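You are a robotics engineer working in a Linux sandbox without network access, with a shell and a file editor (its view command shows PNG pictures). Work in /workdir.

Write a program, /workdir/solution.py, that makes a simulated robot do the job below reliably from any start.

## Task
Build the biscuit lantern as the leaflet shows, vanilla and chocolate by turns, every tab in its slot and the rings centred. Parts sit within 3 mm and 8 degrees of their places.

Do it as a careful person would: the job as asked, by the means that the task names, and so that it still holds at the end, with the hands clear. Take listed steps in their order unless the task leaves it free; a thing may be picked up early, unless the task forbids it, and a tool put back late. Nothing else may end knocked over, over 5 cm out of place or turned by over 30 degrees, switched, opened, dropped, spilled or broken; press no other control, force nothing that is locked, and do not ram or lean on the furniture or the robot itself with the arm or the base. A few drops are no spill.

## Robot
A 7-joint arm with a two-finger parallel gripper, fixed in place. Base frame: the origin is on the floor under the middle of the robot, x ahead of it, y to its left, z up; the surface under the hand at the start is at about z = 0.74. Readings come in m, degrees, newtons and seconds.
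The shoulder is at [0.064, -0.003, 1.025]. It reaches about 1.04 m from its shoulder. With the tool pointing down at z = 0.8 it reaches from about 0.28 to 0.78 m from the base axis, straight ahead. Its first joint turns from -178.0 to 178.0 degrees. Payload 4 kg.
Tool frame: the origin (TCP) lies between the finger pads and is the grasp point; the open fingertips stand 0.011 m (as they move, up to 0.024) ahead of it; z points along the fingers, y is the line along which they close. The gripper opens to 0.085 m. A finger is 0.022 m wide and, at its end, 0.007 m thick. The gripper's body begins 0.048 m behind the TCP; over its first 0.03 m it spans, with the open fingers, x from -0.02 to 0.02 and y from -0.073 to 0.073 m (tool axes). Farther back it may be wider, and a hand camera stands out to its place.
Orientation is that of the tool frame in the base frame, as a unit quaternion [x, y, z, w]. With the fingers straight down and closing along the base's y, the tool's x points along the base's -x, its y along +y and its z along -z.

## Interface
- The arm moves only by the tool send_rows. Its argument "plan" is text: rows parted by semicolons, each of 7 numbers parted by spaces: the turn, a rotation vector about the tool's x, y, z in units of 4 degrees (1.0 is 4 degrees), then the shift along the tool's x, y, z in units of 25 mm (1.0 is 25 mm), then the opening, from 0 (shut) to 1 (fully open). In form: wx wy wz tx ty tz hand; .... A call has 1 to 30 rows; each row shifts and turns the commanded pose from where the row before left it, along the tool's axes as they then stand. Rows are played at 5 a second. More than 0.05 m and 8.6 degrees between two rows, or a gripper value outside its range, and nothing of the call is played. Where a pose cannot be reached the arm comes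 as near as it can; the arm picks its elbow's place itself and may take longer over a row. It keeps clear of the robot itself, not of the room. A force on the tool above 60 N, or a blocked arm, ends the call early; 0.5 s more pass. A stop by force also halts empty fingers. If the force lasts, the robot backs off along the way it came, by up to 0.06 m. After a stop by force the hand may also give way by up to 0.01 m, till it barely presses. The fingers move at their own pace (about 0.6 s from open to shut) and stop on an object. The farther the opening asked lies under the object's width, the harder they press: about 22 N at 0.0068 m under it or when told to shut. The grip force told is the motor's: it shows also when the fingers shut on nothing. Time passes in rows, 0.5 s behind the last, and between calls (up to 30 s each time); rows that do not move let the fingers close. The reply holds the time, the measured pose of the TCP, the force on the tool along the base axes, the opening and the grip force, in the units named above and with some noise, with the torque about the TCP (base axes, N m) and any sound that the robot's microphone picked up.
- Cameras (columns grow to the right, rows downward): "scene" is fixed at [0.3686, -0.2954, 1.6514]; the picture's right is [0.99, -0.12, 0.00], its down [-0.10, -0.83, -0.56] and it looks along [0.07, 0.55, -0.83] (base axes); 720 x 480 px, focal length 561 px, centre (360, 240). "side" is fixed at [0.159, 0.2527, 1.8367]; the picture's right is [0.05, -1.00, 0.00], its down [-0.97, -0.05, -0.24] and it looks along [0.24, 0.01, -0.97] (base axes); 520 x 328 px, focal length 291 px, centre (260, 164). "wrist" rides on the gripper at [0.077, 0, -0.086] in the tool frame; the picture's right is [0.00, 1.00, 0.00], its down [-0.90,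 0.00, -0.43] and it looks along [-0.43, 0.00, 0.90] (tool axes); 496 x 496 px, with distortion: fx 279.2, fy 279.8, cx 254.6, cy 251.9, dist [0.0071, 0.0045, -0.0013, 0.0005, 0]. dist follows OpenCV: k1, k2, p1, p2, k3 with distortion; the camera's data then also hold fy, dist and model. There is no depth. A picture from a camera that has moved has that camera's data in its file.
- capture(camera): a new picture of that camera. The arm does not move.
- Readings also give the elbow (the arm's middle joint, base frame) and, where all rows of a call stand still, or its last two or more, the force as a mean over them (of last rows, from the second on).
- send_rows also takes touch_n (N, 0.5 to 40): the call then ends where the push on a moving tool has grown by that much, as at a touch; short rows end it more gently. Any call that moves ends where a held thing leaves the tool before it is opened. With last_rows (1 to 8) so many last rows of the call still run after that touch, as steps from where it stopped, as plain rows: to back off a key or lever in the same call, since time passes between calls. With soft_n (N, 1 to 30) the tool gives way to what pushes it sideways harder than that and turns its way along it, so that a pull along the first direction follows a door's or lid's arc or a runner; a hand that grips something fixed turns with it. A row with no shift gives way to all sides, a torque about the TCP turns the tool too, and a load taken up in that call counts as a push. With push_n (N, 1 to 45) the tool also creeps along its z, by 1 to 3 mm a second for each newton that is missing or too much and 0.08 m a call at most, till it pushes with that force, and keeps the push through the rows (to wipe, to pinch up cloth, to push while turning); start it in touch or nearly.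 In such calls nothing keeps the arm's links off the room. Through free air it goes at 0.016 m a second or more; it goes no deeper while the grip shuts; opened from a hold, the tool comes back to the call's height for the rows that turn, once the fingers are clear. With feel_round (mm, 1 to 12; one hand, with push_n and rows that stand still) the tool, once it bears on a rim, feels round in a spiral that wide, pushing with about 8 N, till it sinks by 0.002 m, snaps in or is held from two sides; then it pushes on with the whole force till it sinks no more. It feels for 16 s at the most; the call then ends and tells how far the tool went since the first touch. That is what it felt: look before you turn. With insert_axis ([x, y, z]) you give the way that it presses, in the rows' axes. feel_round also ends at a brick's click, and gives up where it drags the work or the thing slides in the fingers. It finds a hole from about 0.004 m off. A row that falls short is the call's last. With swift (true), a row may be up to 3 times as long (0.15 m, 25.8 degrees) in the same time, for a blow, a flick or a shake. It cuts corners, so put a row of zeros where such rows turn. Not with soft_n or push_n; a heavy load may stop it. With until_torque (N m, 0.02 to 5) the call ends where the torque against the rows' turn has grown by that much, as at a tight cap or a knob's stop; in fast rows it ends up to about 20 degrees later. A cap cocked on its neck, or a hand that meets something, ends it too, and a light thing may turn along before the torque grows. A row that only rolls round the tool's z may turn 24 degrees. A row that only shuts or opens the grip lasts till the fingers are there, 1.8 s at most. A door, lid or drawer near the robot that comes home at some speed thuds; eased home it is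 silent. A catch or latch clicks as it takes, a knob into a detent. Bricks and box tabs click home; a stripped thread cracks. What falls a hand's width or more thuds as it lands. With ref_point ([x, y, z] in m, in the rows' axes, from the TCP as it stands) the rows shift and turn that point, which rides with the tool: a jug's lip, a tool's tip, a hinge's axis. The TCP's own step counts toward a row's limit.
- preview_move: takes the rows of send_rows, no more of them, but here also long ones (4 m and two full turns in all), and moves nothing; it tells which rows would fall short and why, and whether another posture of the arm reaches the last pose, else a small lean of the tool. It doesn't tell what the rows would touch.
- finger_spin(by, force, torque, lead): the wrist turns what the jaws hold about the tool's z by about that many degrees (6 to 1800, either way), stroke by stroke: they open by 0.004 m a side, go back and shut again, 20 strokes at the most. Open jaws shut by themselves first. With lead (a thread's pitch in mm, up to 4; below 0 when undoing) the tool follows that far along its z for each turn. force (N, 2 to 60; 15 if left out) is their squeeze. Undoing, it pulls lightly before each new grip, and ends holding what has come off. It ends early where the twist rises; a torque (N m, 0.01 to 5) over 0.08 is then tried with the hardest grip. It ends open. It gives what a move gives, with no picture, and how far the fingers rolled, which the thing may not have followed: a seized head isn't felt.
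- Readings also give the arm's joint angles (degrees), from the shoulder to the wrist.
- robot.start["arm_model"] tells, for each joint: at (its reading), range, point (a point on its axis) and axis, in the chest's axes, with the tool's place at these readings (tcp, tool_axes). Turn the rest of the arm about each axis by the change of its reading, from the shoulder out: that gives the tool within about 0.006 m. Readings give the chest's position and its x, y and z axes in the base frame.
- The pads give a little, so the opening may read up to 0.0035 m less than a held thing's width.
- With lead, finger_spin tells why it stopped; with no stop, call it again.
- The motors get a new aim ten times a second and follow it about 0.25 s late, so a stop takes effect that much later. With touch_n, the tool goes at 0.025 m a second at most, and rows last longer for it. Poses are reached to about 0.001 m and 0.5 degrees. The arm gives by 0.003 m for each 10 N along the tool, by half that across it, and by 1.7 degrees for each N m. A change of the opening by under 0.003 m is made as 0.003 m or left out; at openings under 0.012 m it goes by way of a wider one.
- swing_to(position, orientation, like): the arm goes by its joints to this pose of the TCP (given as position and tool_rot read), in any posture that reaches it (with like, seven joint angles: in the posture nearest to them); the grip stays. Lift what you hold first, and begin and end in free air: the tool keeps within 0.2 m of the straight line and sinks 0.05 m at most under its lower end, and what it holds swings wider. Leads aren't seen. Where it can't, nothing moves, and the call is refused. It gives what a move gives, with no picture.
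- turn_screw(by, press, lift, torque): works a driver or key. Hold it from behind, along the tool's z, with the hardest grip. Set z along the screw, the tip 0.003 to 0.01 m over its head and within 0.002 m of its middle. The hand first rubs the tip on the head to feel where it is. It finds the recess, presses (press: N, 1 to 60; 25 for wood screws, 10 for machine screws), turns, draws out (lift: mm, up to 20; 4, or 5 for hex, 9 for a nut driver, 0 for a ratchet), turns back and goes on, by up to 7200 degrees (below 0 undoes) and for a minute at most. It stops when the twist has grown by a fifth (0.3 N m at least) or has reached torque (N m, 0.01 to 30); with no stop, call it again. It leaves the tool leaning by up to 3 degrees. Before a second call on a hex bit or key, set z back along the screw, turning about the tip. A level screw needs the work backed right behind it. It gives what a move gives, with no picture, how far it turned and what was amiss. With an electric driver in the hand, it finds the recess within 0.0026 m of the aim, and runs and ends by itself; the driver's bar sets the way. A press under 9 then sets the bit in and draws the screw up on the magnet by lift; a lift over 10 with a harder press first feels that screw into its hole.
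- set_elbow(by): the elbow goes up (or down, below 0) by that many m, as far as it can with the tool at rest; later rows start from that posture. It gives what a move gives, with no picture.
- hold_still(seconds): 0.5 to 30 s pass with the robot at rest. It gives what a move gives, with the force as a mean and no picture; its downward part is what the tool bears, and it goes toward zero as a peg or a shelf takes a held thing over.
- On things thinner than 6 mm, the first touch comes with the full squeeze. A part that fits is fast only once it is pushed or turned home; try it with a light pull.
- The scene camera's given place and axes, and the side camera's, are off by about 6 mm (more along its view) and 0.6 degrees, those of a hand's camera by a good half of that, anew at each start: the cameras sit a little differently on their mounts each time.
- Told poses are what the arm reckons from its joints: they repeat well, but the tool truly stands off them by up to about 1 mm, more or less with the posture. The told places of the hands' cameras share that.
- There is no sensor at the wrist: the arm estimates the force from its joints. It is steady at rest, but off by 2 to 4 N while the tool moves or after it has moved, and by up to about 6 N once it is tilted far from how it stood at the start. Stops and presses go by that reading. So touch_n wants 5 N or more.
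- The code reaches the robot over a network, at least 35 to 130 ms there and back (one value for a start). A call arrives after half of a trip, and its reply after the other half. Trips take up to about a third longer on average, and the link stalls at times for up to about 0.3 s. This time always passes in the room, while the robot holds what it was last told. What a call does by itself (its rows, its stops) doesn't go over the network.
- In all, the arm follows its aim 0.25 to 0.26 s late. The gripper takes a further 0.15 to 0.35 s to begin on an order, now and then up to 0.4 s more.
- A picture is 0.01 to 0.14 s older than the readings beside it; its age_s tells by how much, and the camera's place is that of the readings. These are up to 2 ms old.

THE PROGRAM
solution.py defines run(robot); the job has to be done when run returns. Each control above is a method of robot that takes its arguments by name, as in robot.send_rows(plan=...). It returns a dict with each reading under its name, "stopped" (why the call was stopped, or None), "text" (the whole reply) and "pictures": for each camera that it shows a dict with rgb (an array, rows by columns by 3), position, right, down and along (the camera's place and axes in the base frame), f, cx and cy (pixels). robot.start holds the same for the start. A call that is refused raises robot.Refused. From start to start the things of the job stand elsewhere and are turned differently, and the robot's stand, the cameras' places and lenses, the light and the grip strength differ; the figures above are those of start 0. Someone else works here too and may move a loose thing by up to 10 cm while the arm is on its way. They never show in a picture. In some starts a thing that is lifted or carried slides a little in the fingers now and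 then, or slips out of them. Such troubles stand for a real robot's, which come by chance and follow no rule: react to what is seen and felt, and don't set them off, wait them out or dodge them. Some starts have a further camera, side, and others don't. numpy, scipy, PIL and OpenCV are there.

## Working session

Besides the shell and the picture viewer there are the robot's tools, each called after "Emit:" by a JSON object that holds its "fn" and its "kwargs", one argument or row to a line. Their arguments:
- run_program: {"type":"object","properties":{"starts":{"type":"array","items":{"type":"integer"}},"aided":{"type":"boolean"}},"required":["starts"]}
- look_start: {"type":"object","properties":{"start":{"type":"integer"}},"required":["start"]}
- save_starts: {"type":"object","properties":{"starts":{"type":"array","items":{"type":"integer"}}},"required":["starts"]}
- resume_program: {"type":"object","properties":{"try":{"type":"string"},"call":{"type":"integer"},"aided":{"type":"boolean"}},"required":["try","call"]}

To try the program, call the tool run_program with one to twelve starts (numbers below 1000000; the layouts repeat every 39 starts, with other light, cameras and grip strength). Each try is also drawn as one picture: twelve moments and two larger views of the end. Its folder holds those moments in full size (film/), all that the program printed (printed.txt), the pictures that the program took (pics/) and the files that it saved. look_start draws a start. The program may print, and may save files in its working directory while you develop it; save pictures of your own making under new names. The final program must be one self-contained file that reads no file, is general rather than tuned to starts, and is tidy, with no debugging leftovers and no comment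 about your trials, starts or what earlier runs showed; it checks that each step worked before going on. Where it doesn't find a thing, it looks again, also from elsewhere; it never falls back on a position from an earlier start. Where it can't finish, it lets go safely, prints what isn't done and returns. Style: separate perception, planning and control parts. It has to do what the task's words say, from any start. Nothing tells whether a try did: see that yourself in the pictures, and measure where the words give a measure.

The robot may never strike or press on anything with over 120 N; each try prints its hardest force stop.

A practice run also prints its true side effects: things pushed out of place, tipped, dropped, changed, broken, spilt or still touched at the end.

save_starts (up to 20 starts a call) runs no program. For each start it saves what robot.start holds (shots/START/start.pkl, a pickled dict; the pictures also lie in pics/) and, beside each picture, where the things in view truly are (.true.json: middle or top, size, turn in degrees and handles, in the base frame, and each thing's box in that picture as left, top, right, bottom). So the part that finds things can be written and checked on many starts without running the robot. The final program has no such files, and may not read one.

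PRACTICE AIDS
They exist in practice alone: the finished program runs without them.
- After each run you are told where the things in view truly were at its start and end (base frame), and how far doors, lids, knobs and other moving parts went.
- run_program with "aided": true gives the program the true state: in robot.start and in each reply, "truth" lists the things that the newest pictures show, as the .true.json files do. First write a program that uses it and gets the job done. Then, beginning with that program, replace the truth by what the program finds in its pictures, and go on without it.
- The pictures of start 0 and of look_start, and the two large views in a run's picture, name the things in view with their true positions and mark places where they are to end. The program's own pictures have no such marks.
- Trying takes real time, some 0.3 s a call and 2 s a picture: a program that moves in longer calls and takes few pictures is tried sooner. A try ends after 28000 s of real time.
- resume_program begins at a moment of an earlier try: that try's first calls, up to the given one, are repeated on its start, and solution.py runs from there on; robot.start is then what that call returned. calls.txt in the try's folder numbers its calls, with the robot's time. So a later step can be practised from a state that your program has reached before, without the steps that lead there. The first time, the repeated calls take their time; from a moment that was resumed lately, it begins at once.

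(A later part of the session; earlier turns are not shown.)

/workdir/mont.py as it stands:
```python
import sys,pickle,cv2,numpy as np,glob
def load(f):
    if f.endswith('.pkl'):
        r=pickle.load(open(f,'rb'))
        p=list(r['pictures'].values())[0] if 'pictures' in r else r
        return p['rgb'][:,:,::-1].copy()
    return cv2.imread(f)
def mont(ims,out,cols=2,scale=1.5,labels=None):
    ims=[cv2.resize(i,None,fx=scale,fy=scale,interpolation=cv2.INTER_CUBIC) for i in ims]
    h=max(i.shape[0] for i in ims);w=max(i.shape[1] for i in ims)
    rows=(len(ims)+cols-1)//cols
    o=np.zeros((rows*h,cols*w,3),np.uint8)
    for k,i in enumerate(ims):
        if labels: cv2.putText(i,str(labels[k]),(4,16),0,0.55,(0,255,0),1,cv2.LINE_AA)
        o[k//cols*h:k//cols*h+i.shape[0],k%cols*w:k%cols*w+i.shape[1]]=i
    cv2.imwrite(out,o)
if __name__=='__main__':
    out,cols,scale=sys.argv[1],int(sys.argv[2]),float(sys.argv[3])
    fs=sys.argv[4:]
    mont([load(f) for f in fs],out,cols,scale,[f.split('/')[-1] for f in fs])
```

View /workdir/v/a.png

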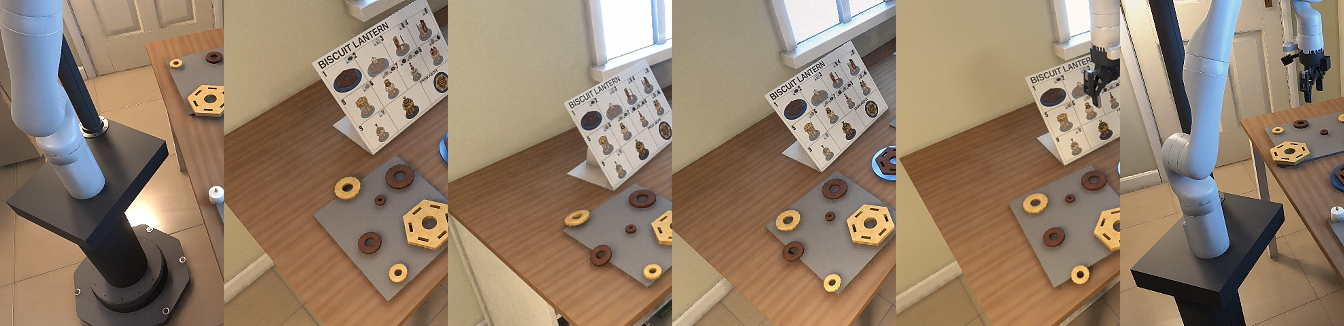

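```bash
cd /workdir && cat src/b_solids.py src/d_vision.py
```

```text
# ======================================================================================================================
# Shapes
# ======================================================================================================================

class Solid:
    """A lump with flat faces. A face is a list of loops: its outline, anticlockwise from outside, then its holes."""

    def __init__(self, faces):
        self.faces = [[np.asarray(loop, float) for loop in face] for face in faces]
        self.corners = np.unique(np.vstack([face[0] for face in self.faces]).round(7), axis=0)
        self.planes = np.unique(ConvexHull(self.corners).equations.round(5), axis=0)

    def moved(self, pose):
        return Solid([[carry(pose, loop) for loop in face] for face in self.faces])

    def gap(self, points):
        """How far points lie outside the solid's hull, at least."""
        return (points @ self.planes[:, :3].T + self.planes[:, 3]).max(-1)

    def hides(self, eye, points):
        """Whether the solid's hull stands between the eye and each point."""
        normals, offsets = self.planes[:, :3], self.planes[:, 3]
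        slope = (points - eye) @ normals.T
        cut = -(normals @ eye + offsets) / np.where(np.abs(slope) < 1e-12, 1e-12, slope)
        enter = np.where(slope < 0, cut, 0).max(1)
        leave = np.where(slope >= 0, cut, 1).min(1)
        return enter < np.minimum(leave, 0.995)

    def marks(self, spacing):
        """Rows of: a point on an edge, its direction, the normals left and right of it, and whether it rims a hole."""
        edges = {}
        for face in self.faces:
            normal = unit(np.cross(face[0], np.roll(face[0], -1, 0)).sum(0))
            for loop in face:
                for a, b in zip(loop, np.roll(loop, -1, 0)):
                    key = tuple(sorted((tuple(a.round(6) + 0.0), tuple(b.round(6) + 0.0))))
                    edges.setdefault(key, []).append((a, b, normal, loop is not face[0]))
        marks = []
        for sides in edges.values():
            if len(sides) == 2 and sides[0][2] @ sides[1][2] < 0.9995:
                (a, b, left, hole), (_, _, right, _) = sides
                count = int(np.linalg.norm(b - a) / spacing + 0.8)
                marks += [np.r_[a + (b - a) * (k + 0.5) / count, unit(b - a), left, right, hole] for k in range(count)]
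        return np.array(marks)

    def skin(self, spacing):
        """Points spread over the faces."""
        points = [self.corners]
        for face in self.faces:
            origin = face[0][0]
            normal = unit(np.cross(face[0], np.roll(face[0], -1, 0)).sum(0))
            first = unit(face[0][1] - origin)
            axes = np.array([first, np.cross(normal, first)])
            loops = [((loop - origin) @ axes.T / MM).astype(np.float32) for loop in face]
            low, high = loops[0].min(0), loops[0].max(0)
            counts = np.ceil((high - low) * MM / spacing).astype(int)
            for cell in np.ndindex(*counts):
                spot = low + (high - low) * (np.array(cell) + 0.5) / counts
                inside = [cv2.pointPolygonTest(loop, spot.tolist(), False) > 0 for loop in loops]
                if inside[0] and not any(inside[1:]):
                    points.append([origin + spot * MM @ axes])
        return np.vstack(points)


def walls(lower, upper):
    n = len(lower)
    return [[[lower[i], lower[(i + 1) % n], upper[(i + 1) % n], upper[i]]] for i in range(n)]


def at_height(outline, z):
    return np.c_[outline, np.full(len(outline), z)]


def circle(radius, count=32, start=0.0):
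    angles = np.radians(start) + np.arange(count) * 2 * np.pi / count
    return np.c_[radius * np.cos(angles), radius * np.sin(angles)]


def rectangle(x0, x1, y0, y1):
    return np.array([[x0, y0], [x1, y0], [x1, y1], [x0, y1]], float)


def mirrored(half):
    """A symmetric outline from its right half, given from the foot up."""
    half = np.asarray(half, float)
    return np.vstack([half, (half[half[:, 0] > 0] * [-1, 1])[::-1]])


def loft(levels):
    """A solid through (anticlockwise outline, height) pairs in mm, from the foot up."""
    loops = [at_height(outline, z) * MM for outline, z in levels]
    faces = [[loops[0][::-1]], [loops[-1]]]
    for lower, upper in zip(loops, loops[1:]):
        faces += walls(lower, upper)
    return Solid(faces)


def prism(outline, z0, z1, holes=()):
    """An upright prism, in mm. Of its holes only the rims count as edges."""
    lower, upper = at_height(outline, z0) * MM, at_height(outline, z1) * MM
    faces = [[upper], [lower[::-1]]] + walls(lower, upper)
    for hole in holes:
        top, bottom = at_height(hole[::-1], z1) * MM, at_height(hole[::-1], z0) * MM
        faces[0].append(top)
        faces[1].append(bottom[::-1])
        faces += walls(top - 0.1 * MM * UP, top) + walls(bottom, bottom + 0.1 * MM * UP)
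    return Solid(faces)


def box(x0, x1, y0, y1, z0, z1):
    return prism(rectangle(x0, x1, y0, y1), z0, z1)


def lathe(profile, count=24):
    """A round solid from (radius, height) pairs in mm."""
    return loft([(circle(radius, count), z) for radius, z in profile])


def slab(outline, thickness, holes=()):
    """An upright plate, in mm: the outline lies in x and z, the thickness along y."""
    return prism(outline, -thickness / 2, thickness / 2, holes).moved(turn(x=90))


class Shape:
    """A few solids that make one thing, its colour, and whether its edges are crisp or rounded."""

    def __init__(self, solids, colour=None, spacing=1.5 * MM, crisp=True):
        self.solids = solids
        self.colour = colour
        self.spacing = spacing
        self.crisp = crisp
        self.corners = np.vstack([solid.corners for solid in solids])
        self.middle = (self.corners.min(0) + self.corners.max(0)) / 2
        self.radius = np.linalg.norm(self.corners - self.middle, axis=1).max()

    def marks(self):
        """For each solid, the marks of those edges that no other solid covers."""
        found = []
        for solid in self.solids:
            marks = solid.marks(self.spacing)
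            for other in self.solids:
                marks = marks[(other is solid) | (other.gap(marks[:, :3]) > 0.05 * MM)]
            found.append(marks)
        return found

    def skin(self):
        return np.vstack([solid.skin(3 * self.spacing) for solid in self.solids] + [m[::2, :3] for m in self.marks])

    def gap(self, points):
        return np.min([solid.gap(points) for solid in self.solids], 0)

    def hides(self, eye, points, but=None):
        hidden = np.zeros(len(points), bool)
        for solid in self.solids:
            if solid is not but:
                hidden |= solid.hides(eye, points)
        return hidden


# ======================================================================================================================
# Perception: pictures and model fitting
# ======================================================================================================================

def ramp(values, low, high):
    return np.clip((values - low) / (high - low), 0, 1)


class Camera:
    """What has been learnt about one camera: the error of its told place, and its colour cast."""

    def __init__(self):
        self.correction = np.eye(4)
        self.casts = []

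    def colour_maps(self, rgb):
        """How much each pixel looks like each colour of the kit, from 0 to 1, whatever the light."""
        red, green, blue = np.moveaxis(np.log(cv2.GaussianBlur(rgb, (0, 0), 1.0) + 8), -1, 0)
        light = (red + green + blue) / 3
        flavour, warmth = red - 1.8 * green + 0.8 * blue, red - blue
        lit = light > np.percentile(light, 40)
        if len(self.casts) < 9:
            self.casts.append(np.median(flavour[lit]))
        flavour, warmth, light = flavour - np.median(self.casts), warmth - np.median(warmth[lit]), light - np.median(light[lit])
        vanilla = ramp(-flavour, 0.07, 0.17) * ramp(warmth, -0.55, -0.35)
        return {"chocolate": ramp(flavour, 0.09, 0.2) * ramp(flavour, 0.9, 0.65),
                "vanilla": vanilla,
                "gold": ramp(-flavour, 0.17, 0.37) * vanilla,
                "red": ramp(flavour, 0.45, 0.7),
                "blue": ramp(-warmth, 0.6, 1.0),
                "white": ramp(light, 0.1, 0.35) * (1 - vanilla) * ramp(warmth, 0.3, 0.1)}


class View:
    """One picture, with its camera's data and, for the hand's camera, the state of the hand."""

    def __init__(self, picture, camera=None, tool=None, opening=None):
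        self.rgb = np.asarray(picture["rgb"], np.float32)
        self.size = np.array(self.rgb.shape[1::-1])
        self.focal = np.array([picture["f"], picture.get("fy", picture["f"])])
        self.centre = np.array([picture["cx"], picture["cy"]]) - 0.5
        self.lens = np.asarray(picture.get("dist", np.zeros(5)), float)
        axes = np.c_[picture["right"], picture["down"], picture["along"]]
        self.told = frame(picture["position"], Rotation.from_matrix(axes).as_matrix())
        self.camera = camera or Camera()
        self.tool = tool
        self.opening = opening
        self.smooth = cv2.GaussianBlur(self.rgb, (0, 0), 0.6)
        self.colours = self.camera.colour_maps(self.rgb)
        self.tints = {}

    @property
    def pose(self):
        return self.told @ self.camera.correction

    def pixels(self, points):
        """Pixels of points given in the camera's axes."""
        x, y = np.moveaxis(points[..., :2] / np.maximum(points[..., 2:], 0.01), -1, 0)
        k1, k2, p1, p2, k3 = self.lens
        r2 = np.minimum(x * x + y * y, 3.0)
        scale = 1 + r2 * (k1 + r2 * (k2 + r2 * k3))
        u = x * scale + 2 * p1 * x * y + p2 * (r2 + 2 * x * x)
        v = y * scale + 2 * p2 * x * y + p1 * (r2 + 2 * y * y)
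        return np.stack([u, v], -1) * self.focal + self.centre

    def project(self, points):
        return self.pixels(carry(inverse(self.pose), points))

    def rays(self, pixels):
        matrix = np.array([[self.focal[0], 0, self.centre[0]], [0, self.focal[1], self.centre[1]], [0, 0, 1]])
        flat = cv2.undistortPoints(np.asarray(pixels, float).reshape(-1, 1, 2), matrix, self.lens).reshape(-1, 2)
        return unit(np.c_[flat, np.ones(len(flat))] @ self.pose[:3, :3].T)

    def on_level(self, pixels, z):
        """Where the rays of these pixels meet the level z."""
        rays, eye = self.rays(pixels), self.pose[:3, 3]
        return eye + rays * (z - eye[2]) / np.minimum(rays[:, 2:], -1e-3)

    def shows(self, pixels, margin=0):
        return np.all((pixels >= margin) & (pixels <= self.size - 1 - margin), axis=-1)

    def tinted(self, colours):
        """How much each pixel is at or beside any of these colours."""
        key = frozenset(colours)
        if key not in self.tints:
            self.tints[key] = cv2.dilate(np.max([self.colours[colour] for colour in colours], 0), np.ones((5, 5)))
        return self.tints[key]

    def hand(self):
        """The hand as a thing that blocks this view: a list of (shape, pose)."""
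        return [] if self.tool is None else [(fingers_shape(self.opening), self.tool)]

    def silhouette(self, shape, pose):
        """The pixels that a shape covers, holes and hollows included."""
        mask = np.zeros(self.rgb.shape[:2], np.uint8)
        for solid in shape.solids:
            corners = carry(inverse(self.pose) @ pose, solid.corners)
            if corners[:, 2].min() > 0.005:
                cv2.fillConvexPoly(mask, cv2.convexHull(self.pixels(corners).clip(-3000, 3000).round().astype(np.int32)), 1)
        return mask


def sample(image, pixels):
    flat = np.asarray(pixels, np.float32).reshape(-1, 2)
    rows = -(-len(flat) // 1000)
    grid = np.resize(flat, (rows, 1000, 2))
    values = cv2.remap(image, grid, None, cv2.INTER_LINEAR, borderMode=cv2.BORDER_REPLICATE)
    return values.reshape((rows * 1000,) + image.shape[2:])[:len(flat)].reshape(pixels.shape[:-1] + image.shape[2:])


def in_sight(view, points, blockers):
    """Which points (base frame) the view shows past the blockers, a list of (shape, pose)."""
    eye = view.pose[:3, 3]
    local = carry(inverse(view.pose), points)
    seen = (local[:, 2] > 0.02) & view.shows(view.pixels(local), 4)
    rays = unit(points - eye)
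    for shape, pose in blockers:
        middle = carry(pose, shape.middle) - eye
        near = seen & (middle @ middle - (rays @ middle) ** 2 < shape.radius ** 2)
        if near.any():
            back = inverse(pose)
            seen[near] = ~shape.hides(carry(back, eye), carry(back, points[near]))
    return seen


def outline_marks(view, shape, pose, blockers, creases):
    """The shape's edge marks that the view should show: points, directions, and which of them lie on its outline."""
    eye = carry(inverse(pose), view.pose[:3, 3])
    found = []
    for solid, marks in zip(shape.solids, shape.marks):
        points, along, left, right, hole = np.split(marks, (3, 6, 9, 12), 1)
        towards = unit(eye - points)
        facing = np.c_[(left * towards).sum(1), (right * towards).sum(1)]
        rim = facing[:, 0] * facing[:, 1] < 0
        sharp = (left * right).sum(1) < 0.6
        keep = rim | (sharp & (facing.min(1) > 0.12) & creases & shape.crisp)
        keep &= ~sharp | (np.where(hole[:, 0], facing[:, 0], facing.max(1)) > 0.12)
        keep &= np.abs((along * towards).sum(1)) < 0.95
        keep[keep] = ~shape.hides(eye, points[keep], but=solid)
        found.append(np.c_[points, along * np.where(facing[:, :1] > 0, 1, -1), rim][keep])
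    found = np.vstack(found)
    found = found[in_sight(view, carry(pose, found[:, :3]), blockers)]
    return found[:, :3], found[:, 3:6], found[:, 6] > 0


class Sighting:
    """The edges of one shape in one view: where the model puts them and where the picture has them."""

    def __init__(self, view, shape, pose, blockers, reach):
        self.view = view
        self.points, along, self.rim = outline_marks(view, shape, pose, blockers, creases=reach < 5)
        self.count = len(self.points)
        if self.count:
            self._search(shape, pose, along, reach)

    def _search(self, shape, pose, along, reach):
        view, step = self.view, 0.5
        self.expected = view.project(carry(pose, self.points))
        tangent = unit(view.project(carry(pose, self.points + along * 0.1 * MM)) - self.expected)
        self.normal = np.c_[-tangent[:, 1], tangent[:, 0]]
        offsets = np.arange(-reach - 3, reach + 3.01, step)
        line = self.expected[:, None] + offsets[:, None] * self.normal[:, None]
        profile = np.mean([sample(view.smooth, line + side * tangent[:, None]) for side in (-1, 0, 1)], 0)
        contrast = np.linalg.norm(np.gradient(profile, step, axis=1), axis=2)
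        merit = np.minimum(contrast / (profile.mean(2) + 30) / 0.08, 4) ** 0.5
        self.bounds = np.zeros(0)
        if shape.colour:
            inside = sample(view.colours[shape.colour], line)
            drop = np.roll(inside, 4, 1) - np.roll(inside, -4, 1)
            self.bounds = drop[self.rim, len(offsets) // 2]
            merit *= np.where(self.rim[:, None], np.clip(0.35 + drop, 0.05, 1), 0.5)
        peak = (contrast >= np.roll(contrast, 1, 1)) & (contrast > np.roll(contrast, -1, 1)) & (contrast > 1.5)
        merit *= peak & (np.abs(offsets) <= reach)
        best = (merit * np.exp(-0.5 * (offsets / (0.7 * reach)) ** 2)).argmax(1).clip(1, len(offsets) - 2)
        rows = np.arange(self.count)
        before, at, after = (contrast[rows, best + k] for k in (-1, 0, 1))
        fine = np.clip(0.5 * (before - after) / np.minimum(before - 2 * at + after, -1e-6), -0.5, 0.5)
        self.offset = offsets[best] + fine * step
        self.weight = np.minimum(merit[rows, best], 1.0)

    def errors(self, placing):
        """How far (px) the found edges lie outside the model's, were the shape at `placing` in the camera's axes."""
        moved = self.view.pixels(carry(placing, self.points)) - self.expected
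        return self.offset - (moved * self.normal).sum(1)


class Fit:
    """The result of an alignment, with three measures from 0 to 1.

    support is the share of the models' edges that the pictures bear out; key is the same, but with each edge counted by
    how much the result rests on it; outline tells how sharply the things' colours end where their outlines should be.
    """

    def __init__(self, values, support=0.0, key=0.0, outline=0.0):
        self.values = values
        self.support = support
        self.key = key
        self.outline = outline


def align(subjects, spread, reaches):
    """Finds the values that lay the models' edges on the pictures' edges.

    subjects(values) lists (view, shape, pose, blockers); spread is how far each value may be from zero.
    """
    spread = np.asarray(spread, float)
    values = np.zeros(len(spread))

    def placings(at):
        return [inverse(view.pose) @ pose for view, _, pose, _ in subjects(at)]

    for reach in reaches:
        sightings = [Sighting(*subject, reach) for subject in subjects(values)]
        used = [k for k, sighting in enumerate(sightings) if sighting.count]
        if not used:
            return Fit(values)

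        def errors(at):
            placed = placings(at)
            return np.concatenate([sightings[k].errors(placed[k]) for k in used])

        weight = np.concatenate([sightings[k].weight for k in used])
        base = errors(values)
        slopes = np.array([(base - errors(values + step)) / 1e-3 for step in np.diag(spread) * 1e-3]).T
        change = np.zeros(len(values))
        for scale in np.geomspace(reach, max(reach / 5, 0.5), 6):
            left = base - slopes @ change
            trust = weight / (1 + (left / scale) ** 2) ** 2 / (4 * max(scale, 0.5) ** 2)
            system = slopes.T @ (slopes * trust[:, None]) + np.eye(len(values))
            change = np.linalg.solve(system, slopes.T @ (trust * base) - values / spread)
        values = values + change * spread
    borne_out = np.exp(-(errors(values) / 1.2) ** 2) * ramp(weight, 0.05, 0.3)
    bounds = np.concatenate([sightings[k].bounds for k in used])
    leverage = (slopes * np.linalg.solve(slopes.T @ slopes + np.eye(len(values)), slopes.T).T).sum(1) + 1e-9
    return Fit(values, borne_out.sum() / max(len(borne_out), 60), borne_out @ leverage / leverage.sum(),
               max(bounds.sum(), 0) / max(len(bounds), 40))
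```

```bash
cd /workdir && cat src/e_search.py; cat ed.py dev.py sv.py
```

```text
# ======================================================================================================================
# Perception: finding things
# ======================================================================================================================

SURE = 0.65
LIKELY = 0.5
ROBOT_RADIUS = 0.17
DENT = 1.1 * MM


class Thing:
    """A thing of some kind, its pose where that is known, and other spots at which it may be."""

    def __init__(self, kind, pose=None):
        self.kind = kind
        self.shape = kind.shape
        self.pose = pose
        self.leads = []

    @property
    def middle(self):
        return carry(self.pose, self.shape.middle)

    @property
    def foot(self):
        return carry(self.pose, self.shape.corners)[:, 2].min()

    def lose(self, spot):
        """Forgets the pose; the thing is likeliest to be near this spot."""
        self.pose = None
        self.leads.insert(0, np.array(spot))


class Evidence:
    """Where some views show a kind's colours that no known thing accounts for."""

    def __init__(self, kind, views, known):
        self.kind = kind
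        self.views = views
        self.maps = []
        for view in views:
            free = np.ones(view.rgb.shape[:2], np.float32)
            for thing in known:
                if thing.shape.colour:
                    coloured = view.tinted(thing.kind.colours) if thing.kind is not LEAFLET else 1
                    free *= 1 - coloured * cv2.dilate(view.silhouette(thing.shape, thing.pose), np.ones((7, 7)))
            for shape, pose in view.hand():
                free *= 1 - cv2.dilate(view.silhouette(shape, pose), np.ones((9, 9)))
            free[[0, -1]] = free[:, [0, -1]] = 0
            self.maps.append({colour: np.dstack([view.colours[colour] * free, free]) for colour in kind.colours})

    def share(self, colour, points):
        """For groups of points (last but one axis), the share that falls on the colour, over all views."""
        total = np.zeros(points.shape[:-2] + (2,))
        for view, maps in zip(self.views, self.maps):
            back = inverse(view.pose)
            ahead = carry(back, points[..., 0, :])
            near = (ahead[..., 2] > 0.03) & view.shows(view.pixels(ahead), -150)
            if near.any():
                total[near] += sample(maps[colour], view.pixels(carry(back, points[near]))).mean(-2)
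        return total[..., 0] / (total[..., 1] + 0.15 * len(self.views) ** 0.7)

    def score(self, poses):
        """How well the kind lies on its colours at each of these poses."""
        poses = np.asarray(poses)
        shares = [self.share(colour, np.einsum("nij,mj->nmi", poses[:, :3, :3], points) + poses[:, None, :3, 3])
                  for colour, points in self.kind.probes]
        return np.average(shares, 0, [len(points) for _, points in self.kind.probes])

    def seeds(self, colour, radius, levels, around, within):
        """The likeliest spots for a patch of this colour and size, near a point and at these heights."""
        cell = max(3 * MM, radius / 12)
        steps = np.arange(-within, within, cell)
        grid = np.stack(np.meshgrid(steps, steps, indexing="ij"), -1) + around[:2]
        size = int(radius / cell) | 1
        found = []
        for z in levels:
            spots = np.dstack([grid, np.full(grid.shape[:2], z)])
            share = self.share(colour, spots[:, :, None]) ** 2
            share = cv2.GaussianBlur(share, (0, 0), size / 2) - cv2.GaussianBlur(share, (0, 0), size * 1.2)
            peaks = (share == cv2.dilate(share, np.ones((2 * size + 1,) * 2))) & (share > 0.01)
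            peaks &= (np.hypot(*np.meshgrid(steps, steps)) < within) & (np.linalg.norm(grid, axis=2) > ROBOT_RADIUS)
            found += zip(share[peaks], spots[peaks])
        seeds = []
        for _, spot in sorted(found, key=lambda peak: -peak[0]):
            if all(np.linalg.norm(spot - seed) > radius for seed in seeds):
                seeds.append(spot)
        return seeds[:5]

    def swarm(self, seed, rest, floors, rng):
        """The best pose near the seed: resting in one way on one of the floors, or, with no rest given, in any way."""
        shape, count = self.kind.shape, 1500 if rest is None else 300
        middles = seed + rng.normal(0, shape.radius * 0.4, (count, 3))
        if rest is None:
            axes = Rotation.random(count, rng).as_matrix()
            freedom = np.ones(6)
        else:
            axes = Rotation.from_euler("z", rng.uniform(0, 2 * np.pi, (count, 1))).as_matrix() @ rest[:3, :3]
            middles[:, 2] = rng.choice(floors, count) - ((shape.corners - shape.middle) @ rest[2, :3]).min()
            freedom = np.array([1, 1, 0, 0, 0, 1.0])
        poses = np.tile(np.eye(4), (count, 1, 1))
        for step in np.geomspace(0.2, 0.015, 7):
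            poses[:, :3, :3], poses[:, :3, 3] = axes, middles - axes @ shape.middle
            scores = self.score(poses)
            best = np.argsort(-scores)[np.arange(count) % (count // 12)]
            change = rng.normal(0, step, (count, 6)) * freedom
            change[:count // 12] = 0
            axes = Rotation.from_rotvec(change[:, 3:] * 1.5).as_matrix() @ axes[best]
            middles = middles[best] + change[:, :3] * shape.radius
        return scores.max(), poses[scores.argmax()]

    def confidence(self, pose, fit):
        return float(fit.support ** 0.6 * (fit.outline * self.score([pose])[0]) ** 0.2)


def spread(across, up, tilt, yaw):
    """How unsure a pose is, in mm and degrees."""
    return np.array([across * MM, across * MM, up * MM, tilt, tilt, yaw])


class Scene:
    """What is known about the table and the things on it."""

    def __init__(self):
        self.table = 0.74
        self.rng = np.random.default_rng(1)
        self.things = []
        self.base, self.plate, self.rack, self.holder, self.leaflet = map(self.add, (BASE, PLATE, RACK, HOLDER, LEAFLET))
        self.sockets = [self.add(SOCKET) for _ in RACK_PLACES]
        self.racked = [self.add(kind) for kind, _ in RACK_PLACES]
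        self.parts = self.racked + [self.add(kind) for kind in [ROOF, FINIAL, CANDLE, *RINGS]]
        self.lantern = [self.base, self.plate]

    def add(self, kind):
        self.things.append(Thing(kind))
        return self.things[-1]

    def known(self, *but):
        return [thing for thing in self.things if thing.pose is not None and thing not in but]

    def loose(self, kind=None):
        return [part for part in self.parts if part not in self.lantern and kind in (None, part.kind)]

    def blockers(self, view, *but):
        return view.hand() + [(thing.shape, thing.pose) for thing in self.known(*but) if thing is not self.leaflet]

    def floors(self, around, within):
        """The levels on which a thing may lie near a point."""
        tops = [thing.pose[2, 3] for thing in self.lantern if thing.kind in (BASE, ROOF) and thing.pose is not None
                and np.linalg.norm((thing.pose[:3, 3] - around)[:2]) < within + 0.07]
        return [self.table, self.table + TRAY_HEIGHT] + tops

    def gaps(self, points, *but):
        """How far each point is from the known things, up to 30 mm."""
        gaps = np.full(len(points), 30 * MM)
        for thing in self.known(*but):
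            near = ((points - thing.middle) ** 2).sum(1) < (thing.shape.radius + 30 * MM + thing.kind.berth) ** 2
            if near.any():
                gap = thing.shape.gap(carry(inverse(thing.pose), points[near])) - thing.kind.berth
                gaps[near] = np.minimum(gaps[near], gap)
        return gaps

    # One thing

    def fit(self, thing, pose, views, unsure, reaches):
        """The thing's pose near the given one that agrees best with the views' edges, and that fit."""
        pivot = shift(*thing.shape.middle)
        blockers = [self.blockers(view, thing) for view in views]

        def posed(values):
            return nudged(pose @ pivot, values) @ inverse(pivot)

        fit = align(lambda values: [(view, thing.shape, posed(values), blocked) for view, blocked in zip(views, blockers)],
                    unsure, reaches)
        return posed(fit.values), fit

    def rested(self, thing, pose):
        """The pose set flat on the floor or in the stand that it nearly rests on, or None where there is none."""
        up = max((pose[:3, :3] @ rest[2, :3] for rest in thing.kind.rests), key=lambda up: up[2])
        pivot = shift(*thing.shape.middle)
        level = nudged(pose @ pivot, np.r_[0, 0, 0, turn_of(turn_onto(up, UP))]) @ inverse(pivot)
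        foot = carry(level, thing.shape.corners)[:, 2].min()
        drops = [floor - foot for floor in self.floors(level[:3, 3], 0)]
        drops += [stand.pose[2, 3] - level[2, 3] for stand in self.sockets + [self.holder]
                  if stand.pose is not None and distance(stand.pose, level) < 10 * MM]
        drop = min(drops, key=abs)
        return raised(level, drop) if angle_between(up, UP) < 10 and abs(drop) < 5 * MM else None

    def refine(self, thing, pose, views):
        """The fit of a thing at rest near this pose, or a free fit where that agrees better with the views."""
        free = self.fit(thing, pose, views, spread(6, 4, 10, 12), (8, 5, 3, 2, 2))
        starts = [(self.rested(thing, pose), 4, (8, 5, 3, 2)), (self.rested(thing, free[0]), 2, (4, 2, 2))]
        fits = [self.fit(thing, start, views, spread(across, 0.3, 0.01, 8), reaches)
                for start, across, reaches in starts if start is not None]
        flat = max(fits, key=lambda fit: fit[1].support + fit[1].key, default=free)
        return flat if flat[1].support + flat[1].key > free[1].support + free[1].key - 0.16 else free

    def search(self, thing, views, around, within, fallen=False):
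        """Places where the views may show the thing: a list of (confidence, pose), the best first."""
        evidence = Evidence(thing.kind, views, self.known(thing))
        floors = self.floors(around, within) if fallen else [self.table + TRAY_HEIGHT, self.table]
        levels = [floor + rise for floor in floors for rise in {5 * MM, np.clip(thing.shape.middle[2], 5 * MM, 35 * MM)}]
        rests = thing.kind.rests + thing.kind.leans + [None] * 3 * fallen
        found = []
        for seed in evidence.seeds(thing.shape.colour, thing.shape.radius, levels, around, within):
            guesses = [evidence.swarm(seed, rest, floors, self.rng) for rest in rests]
            guesses.sort(key=lambda guess: -guess[0])
            fits = [self.refine(thing, pose, views) for score, pose in guesses[:4] if score > max(0.2, guesses[0][0] - 0.25)]
            found += sorted(((evidence.confidence(*fit), fit[0]) for fit in fits), key=lambda lead: -lead[0])[:1]
        return sorted(found, key=lambda lead: -lead[0])

    def track(self, thing, views):
        """Brings a loose thing's pose up to date from close views. Tells whether the last of them shows it."""
        pose, _ = self.refine(thing, thing.pose, views)
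        _, fit = self.fit(thing, pose, views[-1:], spread(0.5, 0.5, 0.5, 0.5), (2,))
        shown = fit.support > 0.45 and Evidence(thing.kind, views[-1:], self.known(thing)).confidence(pose, fit) > LIKELY - 0.07
        if shown:
            thing.pose = nearest_alike(thing.kind, pose, thing.pose)
        return shown

    def find(self, thing, views, around, within, fallen=False, least=LIKELY - 0.07):
        """Searches the views for a thing and keeps the likeliest places. Tells whether there is any."""
        poses = [pose for confidence, pose in self.search(thing, views, around, within, fallen) if confidence > least]
        if poses:
            thing.pose, thing.leads = poses[0], [pose[:3, 3] for pose in poses[1:3]]
        return bool(poses)

    # Groups of things

    def fit_group(self, things, views, unsure, reaches, held=()):
        """The common move that lays some things on the views' edges, and that fit."""
        pivot = frame(things[0].pose[:3, 3])
        blockers = {(view, thing): self.blockers(view, thing) + [(shape, view.tool @ pose) for shape, pose in held]
                    for view in views for thing in things}

        def move(values):
            return nudged(pivot, values) @ inverse(pivot)

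        fit = align(lambda values: [(view, thing.shape, move(values) @ thing.pose, blocked)
                                    for (view, thing), blocked in blockers.items()], unsure, reaches)
        return move(fit.values), fit

    def move_lantern(self, move):
        for thing in self.lantern:
            thing.pose = move @ thing.pose

    def find_base(self, views, around, within):
        """Finds the base, wherever it was before, and moves what stands on it along."""
        evidence = Evidence(BASE, views, [])
        height = self.table + BASE_ABOVE_TABLE
        old = [thing.pose for thing in self.lantern]
        for thing in self.lantern:
            thing.pose = None
        found = []
        for seed in evidence.seeds("chocolate", BASE.shape.radius, [height], around, within):
            guess = evidence.swarm(seed, np.eye(4), [height + BASE.shape.corners[:, 2].min()], self.rng)[1]
            pose, fit = self.fit(self.base, guess, views, spread(8, 6, 0.01, 12), (10, 7, 5, 3, 2))
            found.append((evidence.confidence(pose, fit), pose))
        confidence, pose = max(found, key=lambda lead: lead[0], default=(0, None))
        for thing, before in zip(self.lantern, old):
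            thing.pose = before
        if confidence < LIKELY - 0.07:
            return False
        if old[0] is None:
            self.base.pose = self.plate.pose = pose
        else:
            self.move_lantern(nearest_alike(BASE, pose, old[0]) @ inverse(old[0]))
        return True

    def calibrate(self, camera, views, height_known):
        """Finds where the hand's camera truly sits, and the base with it, from views of the base."""
        told, pose = camera.correction, self.base.pose
        if not height_known:
            pose = raised(pose, self.table + BASE_ABOVE_TABLE - pose[2, 3])

        def subjects(values):
            camera.correction = told @ nudged(np.eye(4), values[:6])
            return [(view, BASE.shape, nudged(pose, values[6:]), self.blockers(view, self.base)) for view in views]

        fit = align(subjects, np.r_[spread(4, 6, 0.5, 0.5), spread(8, 3 if height_known else 0.3, 0.01, 5)], (10, 6, 4, 3, 2, 2))
        self.base.pose = self.plate.pose = subjects(fit.values)[0][2]
        self.table = self.base.pose[2, 3] - BASE_ABOVE_TABLE
        return fit.support > 0.6

    def find_rack(self, views):
        """Finds the rack by its windows' panes, and notes which of its sockets hold a part."""
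        evidence = Evidence(RACK, views, self.lantern)
        guesses = [] if self.rack.pose is None else [self.rack.pose]
        for kind in WINDOWS.values():
            for seed in evidence.seeds(kind.patches[0][0], 15 * MM, [self.table + 60 * MM], self.base.middle, 0.6):
                guesses += [shift(seed[0], seed[1], self.table + place[2, 3]) @ turn(z=yaw) @ inverse(place)
                            for yaw in range(0, 360, 3) for other, place in RACK_PLACES if other is kind]
        if not guesses:
            return False
        guess = guesses[np.argmax(evidence.score(guesses))]
        fit = align(lambda values: [(view, kind.shape, nudged(guess, values) @ place, view.hand())
                                    for view in views for kind, place in RACK_PLACES], spread(8, 0.2, 0.01, 4), (8, 5, 3, 2))
        if fit.support < 0.45:
            return False
        self.rack.pose = nudged(guess, fit.values)
        self.holder.pose = self.rack.pose @ HOLDER_PLACE
        for socket, part, (_, place) in zip(self.sockets, self.racked, RACK_PLACES):
            socket.pose = self.rack.pose @ place
            if part not in self.lantern:
                part.pose = socket.pose
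        return True

    def find_leaflet(self, views):
        """Finds the leaflet, which stands behind the base and faces the front."""
        evidence = Evidence(LEAFLET, views, [])
        behind = frame(np.r_[self.base.pose[:2, 3], self.table], self.rack.pose[:3, :3])
        guesses = [behind @ shift(x, y) @ turn(z=yaw) for x in np.arange(-0.2, 0.2, 0.015)
                   for y in np.arange(0.1, 0.4, 0.015) for yaw in (-10, -5, 0, 5, 10)]
        rims = [evidence.score([guess @ shift(*step) for guess in guesses]) for step in ((0, -0.03), (0.03, 0), (-0.03, 0))]
        guess = guesses[np.argmax(evidence.score(guesses) - 0.15 * np.mean(rims, 0))]
        self.leaflet.pose = self.fit(self.leaflet, guess, views, spread(15, 0.1, 0.01, 5), (25, 15, 8, 4))[0]

    def follow(self, seat, views, held=()):
        """Brings a seat's pose up to date from views of its landmarks. Tells whether they show these."""
        move, fit = self.fit_group(seat.landmarks, views, spread(1.5, 1, 0.05, 0.7), (5, 3, 2, 2), held)
        if fit.support < 0.55:
            wide = self.fit_group(seat.landmarks, views, spread(8, 1, 0.05, 5), (20, 12, 7, 4, 2, 2), held)
            move, fit = wide if wide[1].support > fit.support + 0.15 else (move, fit)
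        if fit.support > 0.4 and seat.host in self.lantern:
            self.move_lantern(move)
        elif fit.support > 0.4:
            seat.host.pose = move @ seat.host.pose
        return fit.support > 0.4

    def seated(self, part, seat, views):
        """Measures a part that should be in its seat. Tells whether it is there, within the task's bounds."""
        pivot = shift(*part.shape.middle)
        pose, fit = self.fit(part, seat.pose, views, spread(2, 0.3, 0.01, 3), (6, 4, 2, 2))
        free = self.fit(part, seat.pose, views, spread(2, 2, 4, 4), (8, 5, 3, 2, 2))
        if free[1].support + free[1].key > fit.support + fit.key + 0.16:
            pose, fit = free
        error = difference(pose @ pivot, seat.pose @ pivot)
        is_round = len(part.kind.alike) > 6
        angle = np.linalg.norm(error[3:5] if is_round else error[3:])
        there = fit.support > 0.45 and np.linalg.norm(error[:2]) < 2 * MM and abs(error[2]) < 2.5 * MM and angle < 6
        part.pose = frame(np.r_[pose[:2, 3], seat.pose[2, 3]], seat.pose[:3, :3]) if there and is_round else pose
        if fit.support <= 0.45:
            part.lose(seat.pose[:3, 3])
        return there

    # A part in the hand

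    def fit_held(self, thing, in_hand, width, view):
        """The pose of a held part in the tool's axes, and that fit. The pads dent it; it can slide and turn between them."""
        blockers = self.blockers(view, thing)

        def fit_in_hand(posed, unsure, reaches):
            return align(lambda values: [(view, thing.shape, view.tool @ posed(values), blockers)], unsure, reaches)

        def refined(start):
            def dented(values):
                return nudged(np.eye(4), values) @ np.diag([1, 1 - (DENT + values[6]) / width, 1, 1]) @ start

            fit = fit_in_hand(dented, (1.5 * MM, 0.6 * MM, 1.5 * MM, 0.7, 1.5, 0.7, 0.6 * MM), (5, 3, 2, 2))
            return nudged(np.eye(4), fit.values) @ start, dented(fit.values), fit

        def slide(along, down, twist):
            return shift(along, 0, down) @ turn(y=twist)

        def slid(start, reaches):
            fit = fit_in_hand(lambda values: slide(*(start + values)) @ shown, (4 * MM, 4 * MM, 6), reaches)
            return fit.key + fit.support / 2, slide(*(start + fit.values))

        pose, shown, fit = refined(in_hand)
        merit, _ = slid(np.zeros(3), (3, 2))
        if merit < 1.27:
            starts = self.rng.normal(0, (4 * MM, 6 * MM, 9), (40, 3))
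            better, change = max((slid(start, (14, 8, 4, 2)) for start in starts), key=lambda found: found[0])
            if better > merit + 0.08:
                pose, _, fit = refined(change @ pose)
        return pose, fit


def nearest_alike(kind, pose, other):
    """Of the poses in which a thing looks the same, the one that is turned least from `other`."""
    return max((pose @ alike for alike in kind.alike), key=lambda same: np.trace(same[:3, :3].T @ other[:3, :3]))


class Ed:
    def __init__(s,f): s.f='/workdir/'+f;s.s=open(s.f).read()
    def rep(s,a,b):
        assert s.s.count(a)==1,(s.s.count(a),a);s.s=s.s.replace(a,b);return s
    def span(s,a,b,new):
        i=s.s.index(a);j=s.s.index(b,i+1) if b else len(s.s);s.s=s.s[:i]+new+s.s[j:];return s
    def __enter__(s): return s
    def __exit__(s,t,*a):
        if t is None: open(s.f,'w').write(s.s)
import glob,pickle,sys
for _f in sorted(glob.glob('/workdir/src/*.py')):
    exec(compile(open(_f).read(),_f,'exec'))
from mont import mont,load
np.set_printoptions(precision=3,suppress=True,linewidth=170)
def capview(f,cam=None):
    r=pickle.load(open(f,'rb'));st=r['state'];n,p=list(r['pictures'].items())[0]
    if n!='wrist': return View(p)
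    return View(p,cam,frame(st['position'],Rotation.from_quat(st['tool_rot']).as_matrix()),st['grip_width'])
def overlay(view,items,scale=3,crop=True,blockers=(),reach=2,pad=20,gamma=0.75):
    im=cv2.resize((255*(view.rgb[:,:,::-1]/255)**gamma).astype(np.uint8),None,fx=scale,fy=scale,interpolation=cv2.INTER_CUBIC)
    allp=[]
    for shape,pose in items:
        s=Sighting(view,shape,pose,list(blockers),reach)
        if not s.count: continue
        allp.append(s.expected)
        for p,o,w,rim in zip(s.expected,s.offset,s.weight,s.rim):
            q=((p+.5)*scale-.5)
            cv2.circle(im,(int(q[0]*16),int(q[1]*16)),14,(0,255,0) if abs(o)<1 and w>.15 else (255,0,255),-1,cv2.LINE_AA,4)
    if crop and allp:
        p=np.vstack(allp);a=np.maximum((p.min(0)-pad)*scale,0).astype(int);b=((p.max(0)+pad)*scale).astype(int)
        im=im[a[1]:b[1],a[0]:b[0]]
    return im.copy()
def rectify(view,pose,hx,hy,res=0.2,grid=5,gamma=0.8):
    """picture of the plane z=0 of pose, x right, y up; mm grid"""
    gx=np.arange(-hx,hx,res)+res/2;gy=-(np.arange(-hy,hy,res)+res/2)
    X,Y=np.meshgrid(gx,gy);P=carry(pose,np.stack([X,Y,0*X],-1)*MM)
    im=np.ascontiguousarray((255*(sample(view.rgb,view.project(P))[:,:,::-1]/255)**gamma).astype(np.uint8))
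    if grid:
        for x in np.arange(-(hx//grid)*grid,hx,grid):
            for y in np.arange(-(hy//grid)*grid,hy,grid):
                cv2.circle(im,(int(round((x+hx)/res-.5)),int(round((hy-y)/res-.5))),2 if x==0 or y==0 else 1,(0,255,0) if x%10==0 and y%10==0 else (255,255,0),-1)
    return im
def hexshape(a=62,r=48.25,L=27.2,W=8.3,hole=19.55,h=12,col='chocolate'):
    slots=[carry(turn(z=60*k),at_height(rectangle(r-W/2,r+W/2,-L/2,L/2),0))[:,:2] for k in range(6)]
    out=carry(turn(z=30),at_height(circle(a/np.cos(np.pi/6),6),0))[:,:2]
    return Shape([prism(out,-h,0,slots+[circle(hole)])],col)
def calib(run,ids,B0,h=12):
    cam=Camera();V=[capview('runs/%s/cap_%03d.pkl'%(run,i),cam) for i in ids];S=hexshape(h=h)
    def subj(x):
        cam.correction=nudged(np.eye(4),x[:6]);B=nudged(B0,x[6:12])
        return [(v,S,B,[]) for v in V]
    f=align(subj,[.005,.005,.015,.5,.5,.5,.01,.01,.005,.2,.2,5],[20,14,10,6,4,3,2,2])
    k=np.array([1e3]*3+[1]*3+[1e3]*3+[1]*3)
    print(f.values*k,np.sqrt(np.diag(f.covariance))*k,round(f.support,3),f.count)
    subj(f.values);return cam,nudged(B0,f.values[6:12]),V

def falsecol(v):
    c=v.colours;o=np.zeros(v.rgb.shape,np.float32)+v.rgb.mean(2,keepdims=True)*0.25
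    for k,col in (('white',(255,255,255)),('blue',(255,80,0)),('chocolate',(255,0,255)),('vanilla',(0,255,0)),('gold',(0,220,255)),('red',(0,0,255))):
        o=o*(1-c[k][...,None])+c[k][...,None]*np.array(col)
    return o.astype(np.uint8)
def _sh(p): return None if p is None else '%s y%.1f t%.1f' % ((p[:3, 3]*1e3).round(1), bearing(p[:3, 0]), tilt_of(p))
def dd(a, b): return (difference(a, b)*([1e3]*3+[1]*3)).round(1)
def ld(a, b): return dd(inverse(b)@a, np.eye(4))
def rdir(run): return glob.glob('/workdir/runs/%s*'%run)[0]
def recall(run,n,cam=None):
    """view and scene as they were at call n"""
    d=rdir(run);r=pickle.load(open('%s/v%04d.pkl'%(d,n),'rb'))
    k=sorted(glob.glob(d+'/v*.pkl')).index('%s/v%04d.pkl'%(d,n))
    fs=sorted(glob.glob(d+'/pics/*_wrist.png'),key=lambda f:int(f.split('/')[-1].split('_')[0]))
    fs=fs[len(fs)-len(glob.glob(d+'/v*.pkl')):] if r.get('jpg') is None else None
    pic=dict(r['pic'],rgb=(cv2.imread(fs[k]) if fs else cv2.imdecode(r['jpg'],1))[:,:,::-1])
    if cam is None: cam=Camera();cam.correction=r['corr'];cam.casts=list(r['casts'])
    v=View(pic,cam,r['tool'],r['opening']);S=Scene();S.table=r['table']
    for t,p in zip(S.things,r['things']): t.pose=p
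    S.lantern=[S.things[i] for i in r['lantern']];v.in_hand=r['in_hand'];v.load=r['load'] and S.things[r['load']]
    return v,S
def drawn(v,items,scale=1.4,blockers=None):
    im=cv2.resize((255*(v.rgb[:,:,::-1]/255)**.75).astype(np.uint8),None,fx=scale,fy=scale,interpolation=cv2.INTER_CUBIC)
    for i,(shape,pose) in enumerate(items):
        s=Sighting(v,shape,pose,v.hand()+[b for j,b in enumerate(items) if j!=i],2)
        if s.count:
            for p,o,w in zip(s.expected,s.offset,s.weight):
                q=((p+.5)*scale-.5);cv2.circle(im,(int(q[0]*16),int(q[1]*16)),9,(0,255,0) if abs(o)<1 and w>.15 else (255,0,255),-1,cv2.LINE_AA,4)
    return im
from dev import *
# python3 sv.py run scale cols [raw] [crop=x0,y0,x1,y1] n1 n2 ...
run,scale,cols=sys.argv[1],float(sys.argv[2]),int(sys.argv[3]);ims=[];lab=[];raw=False;c=(0,0,496,496)
for a in sys.argv[4:]:
    if a=='raw': raw=True;continue
    if a=='ov': raw=False;continue
    if a.startswith('crop'): c=list(map(int,a[5:].split(',')));continue
    v,S=recall(run,int(a));items=[(t.shape,t.pose) for t in S.known() if t.shape.colour and t.kind is not LEAFLET]
    if v.load: items.append((v.load.shape,v.tool@v.in_hand))
    im=drawn(v,[] if raw else items,scale);ims.append(im[int(c[1]*scale):int(c[3]*scale),int(c[0]*scale):int(c[2]*scale)].copy());lab.append(a)
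mont(ims,'v/a.png',cols,1,lab)
```

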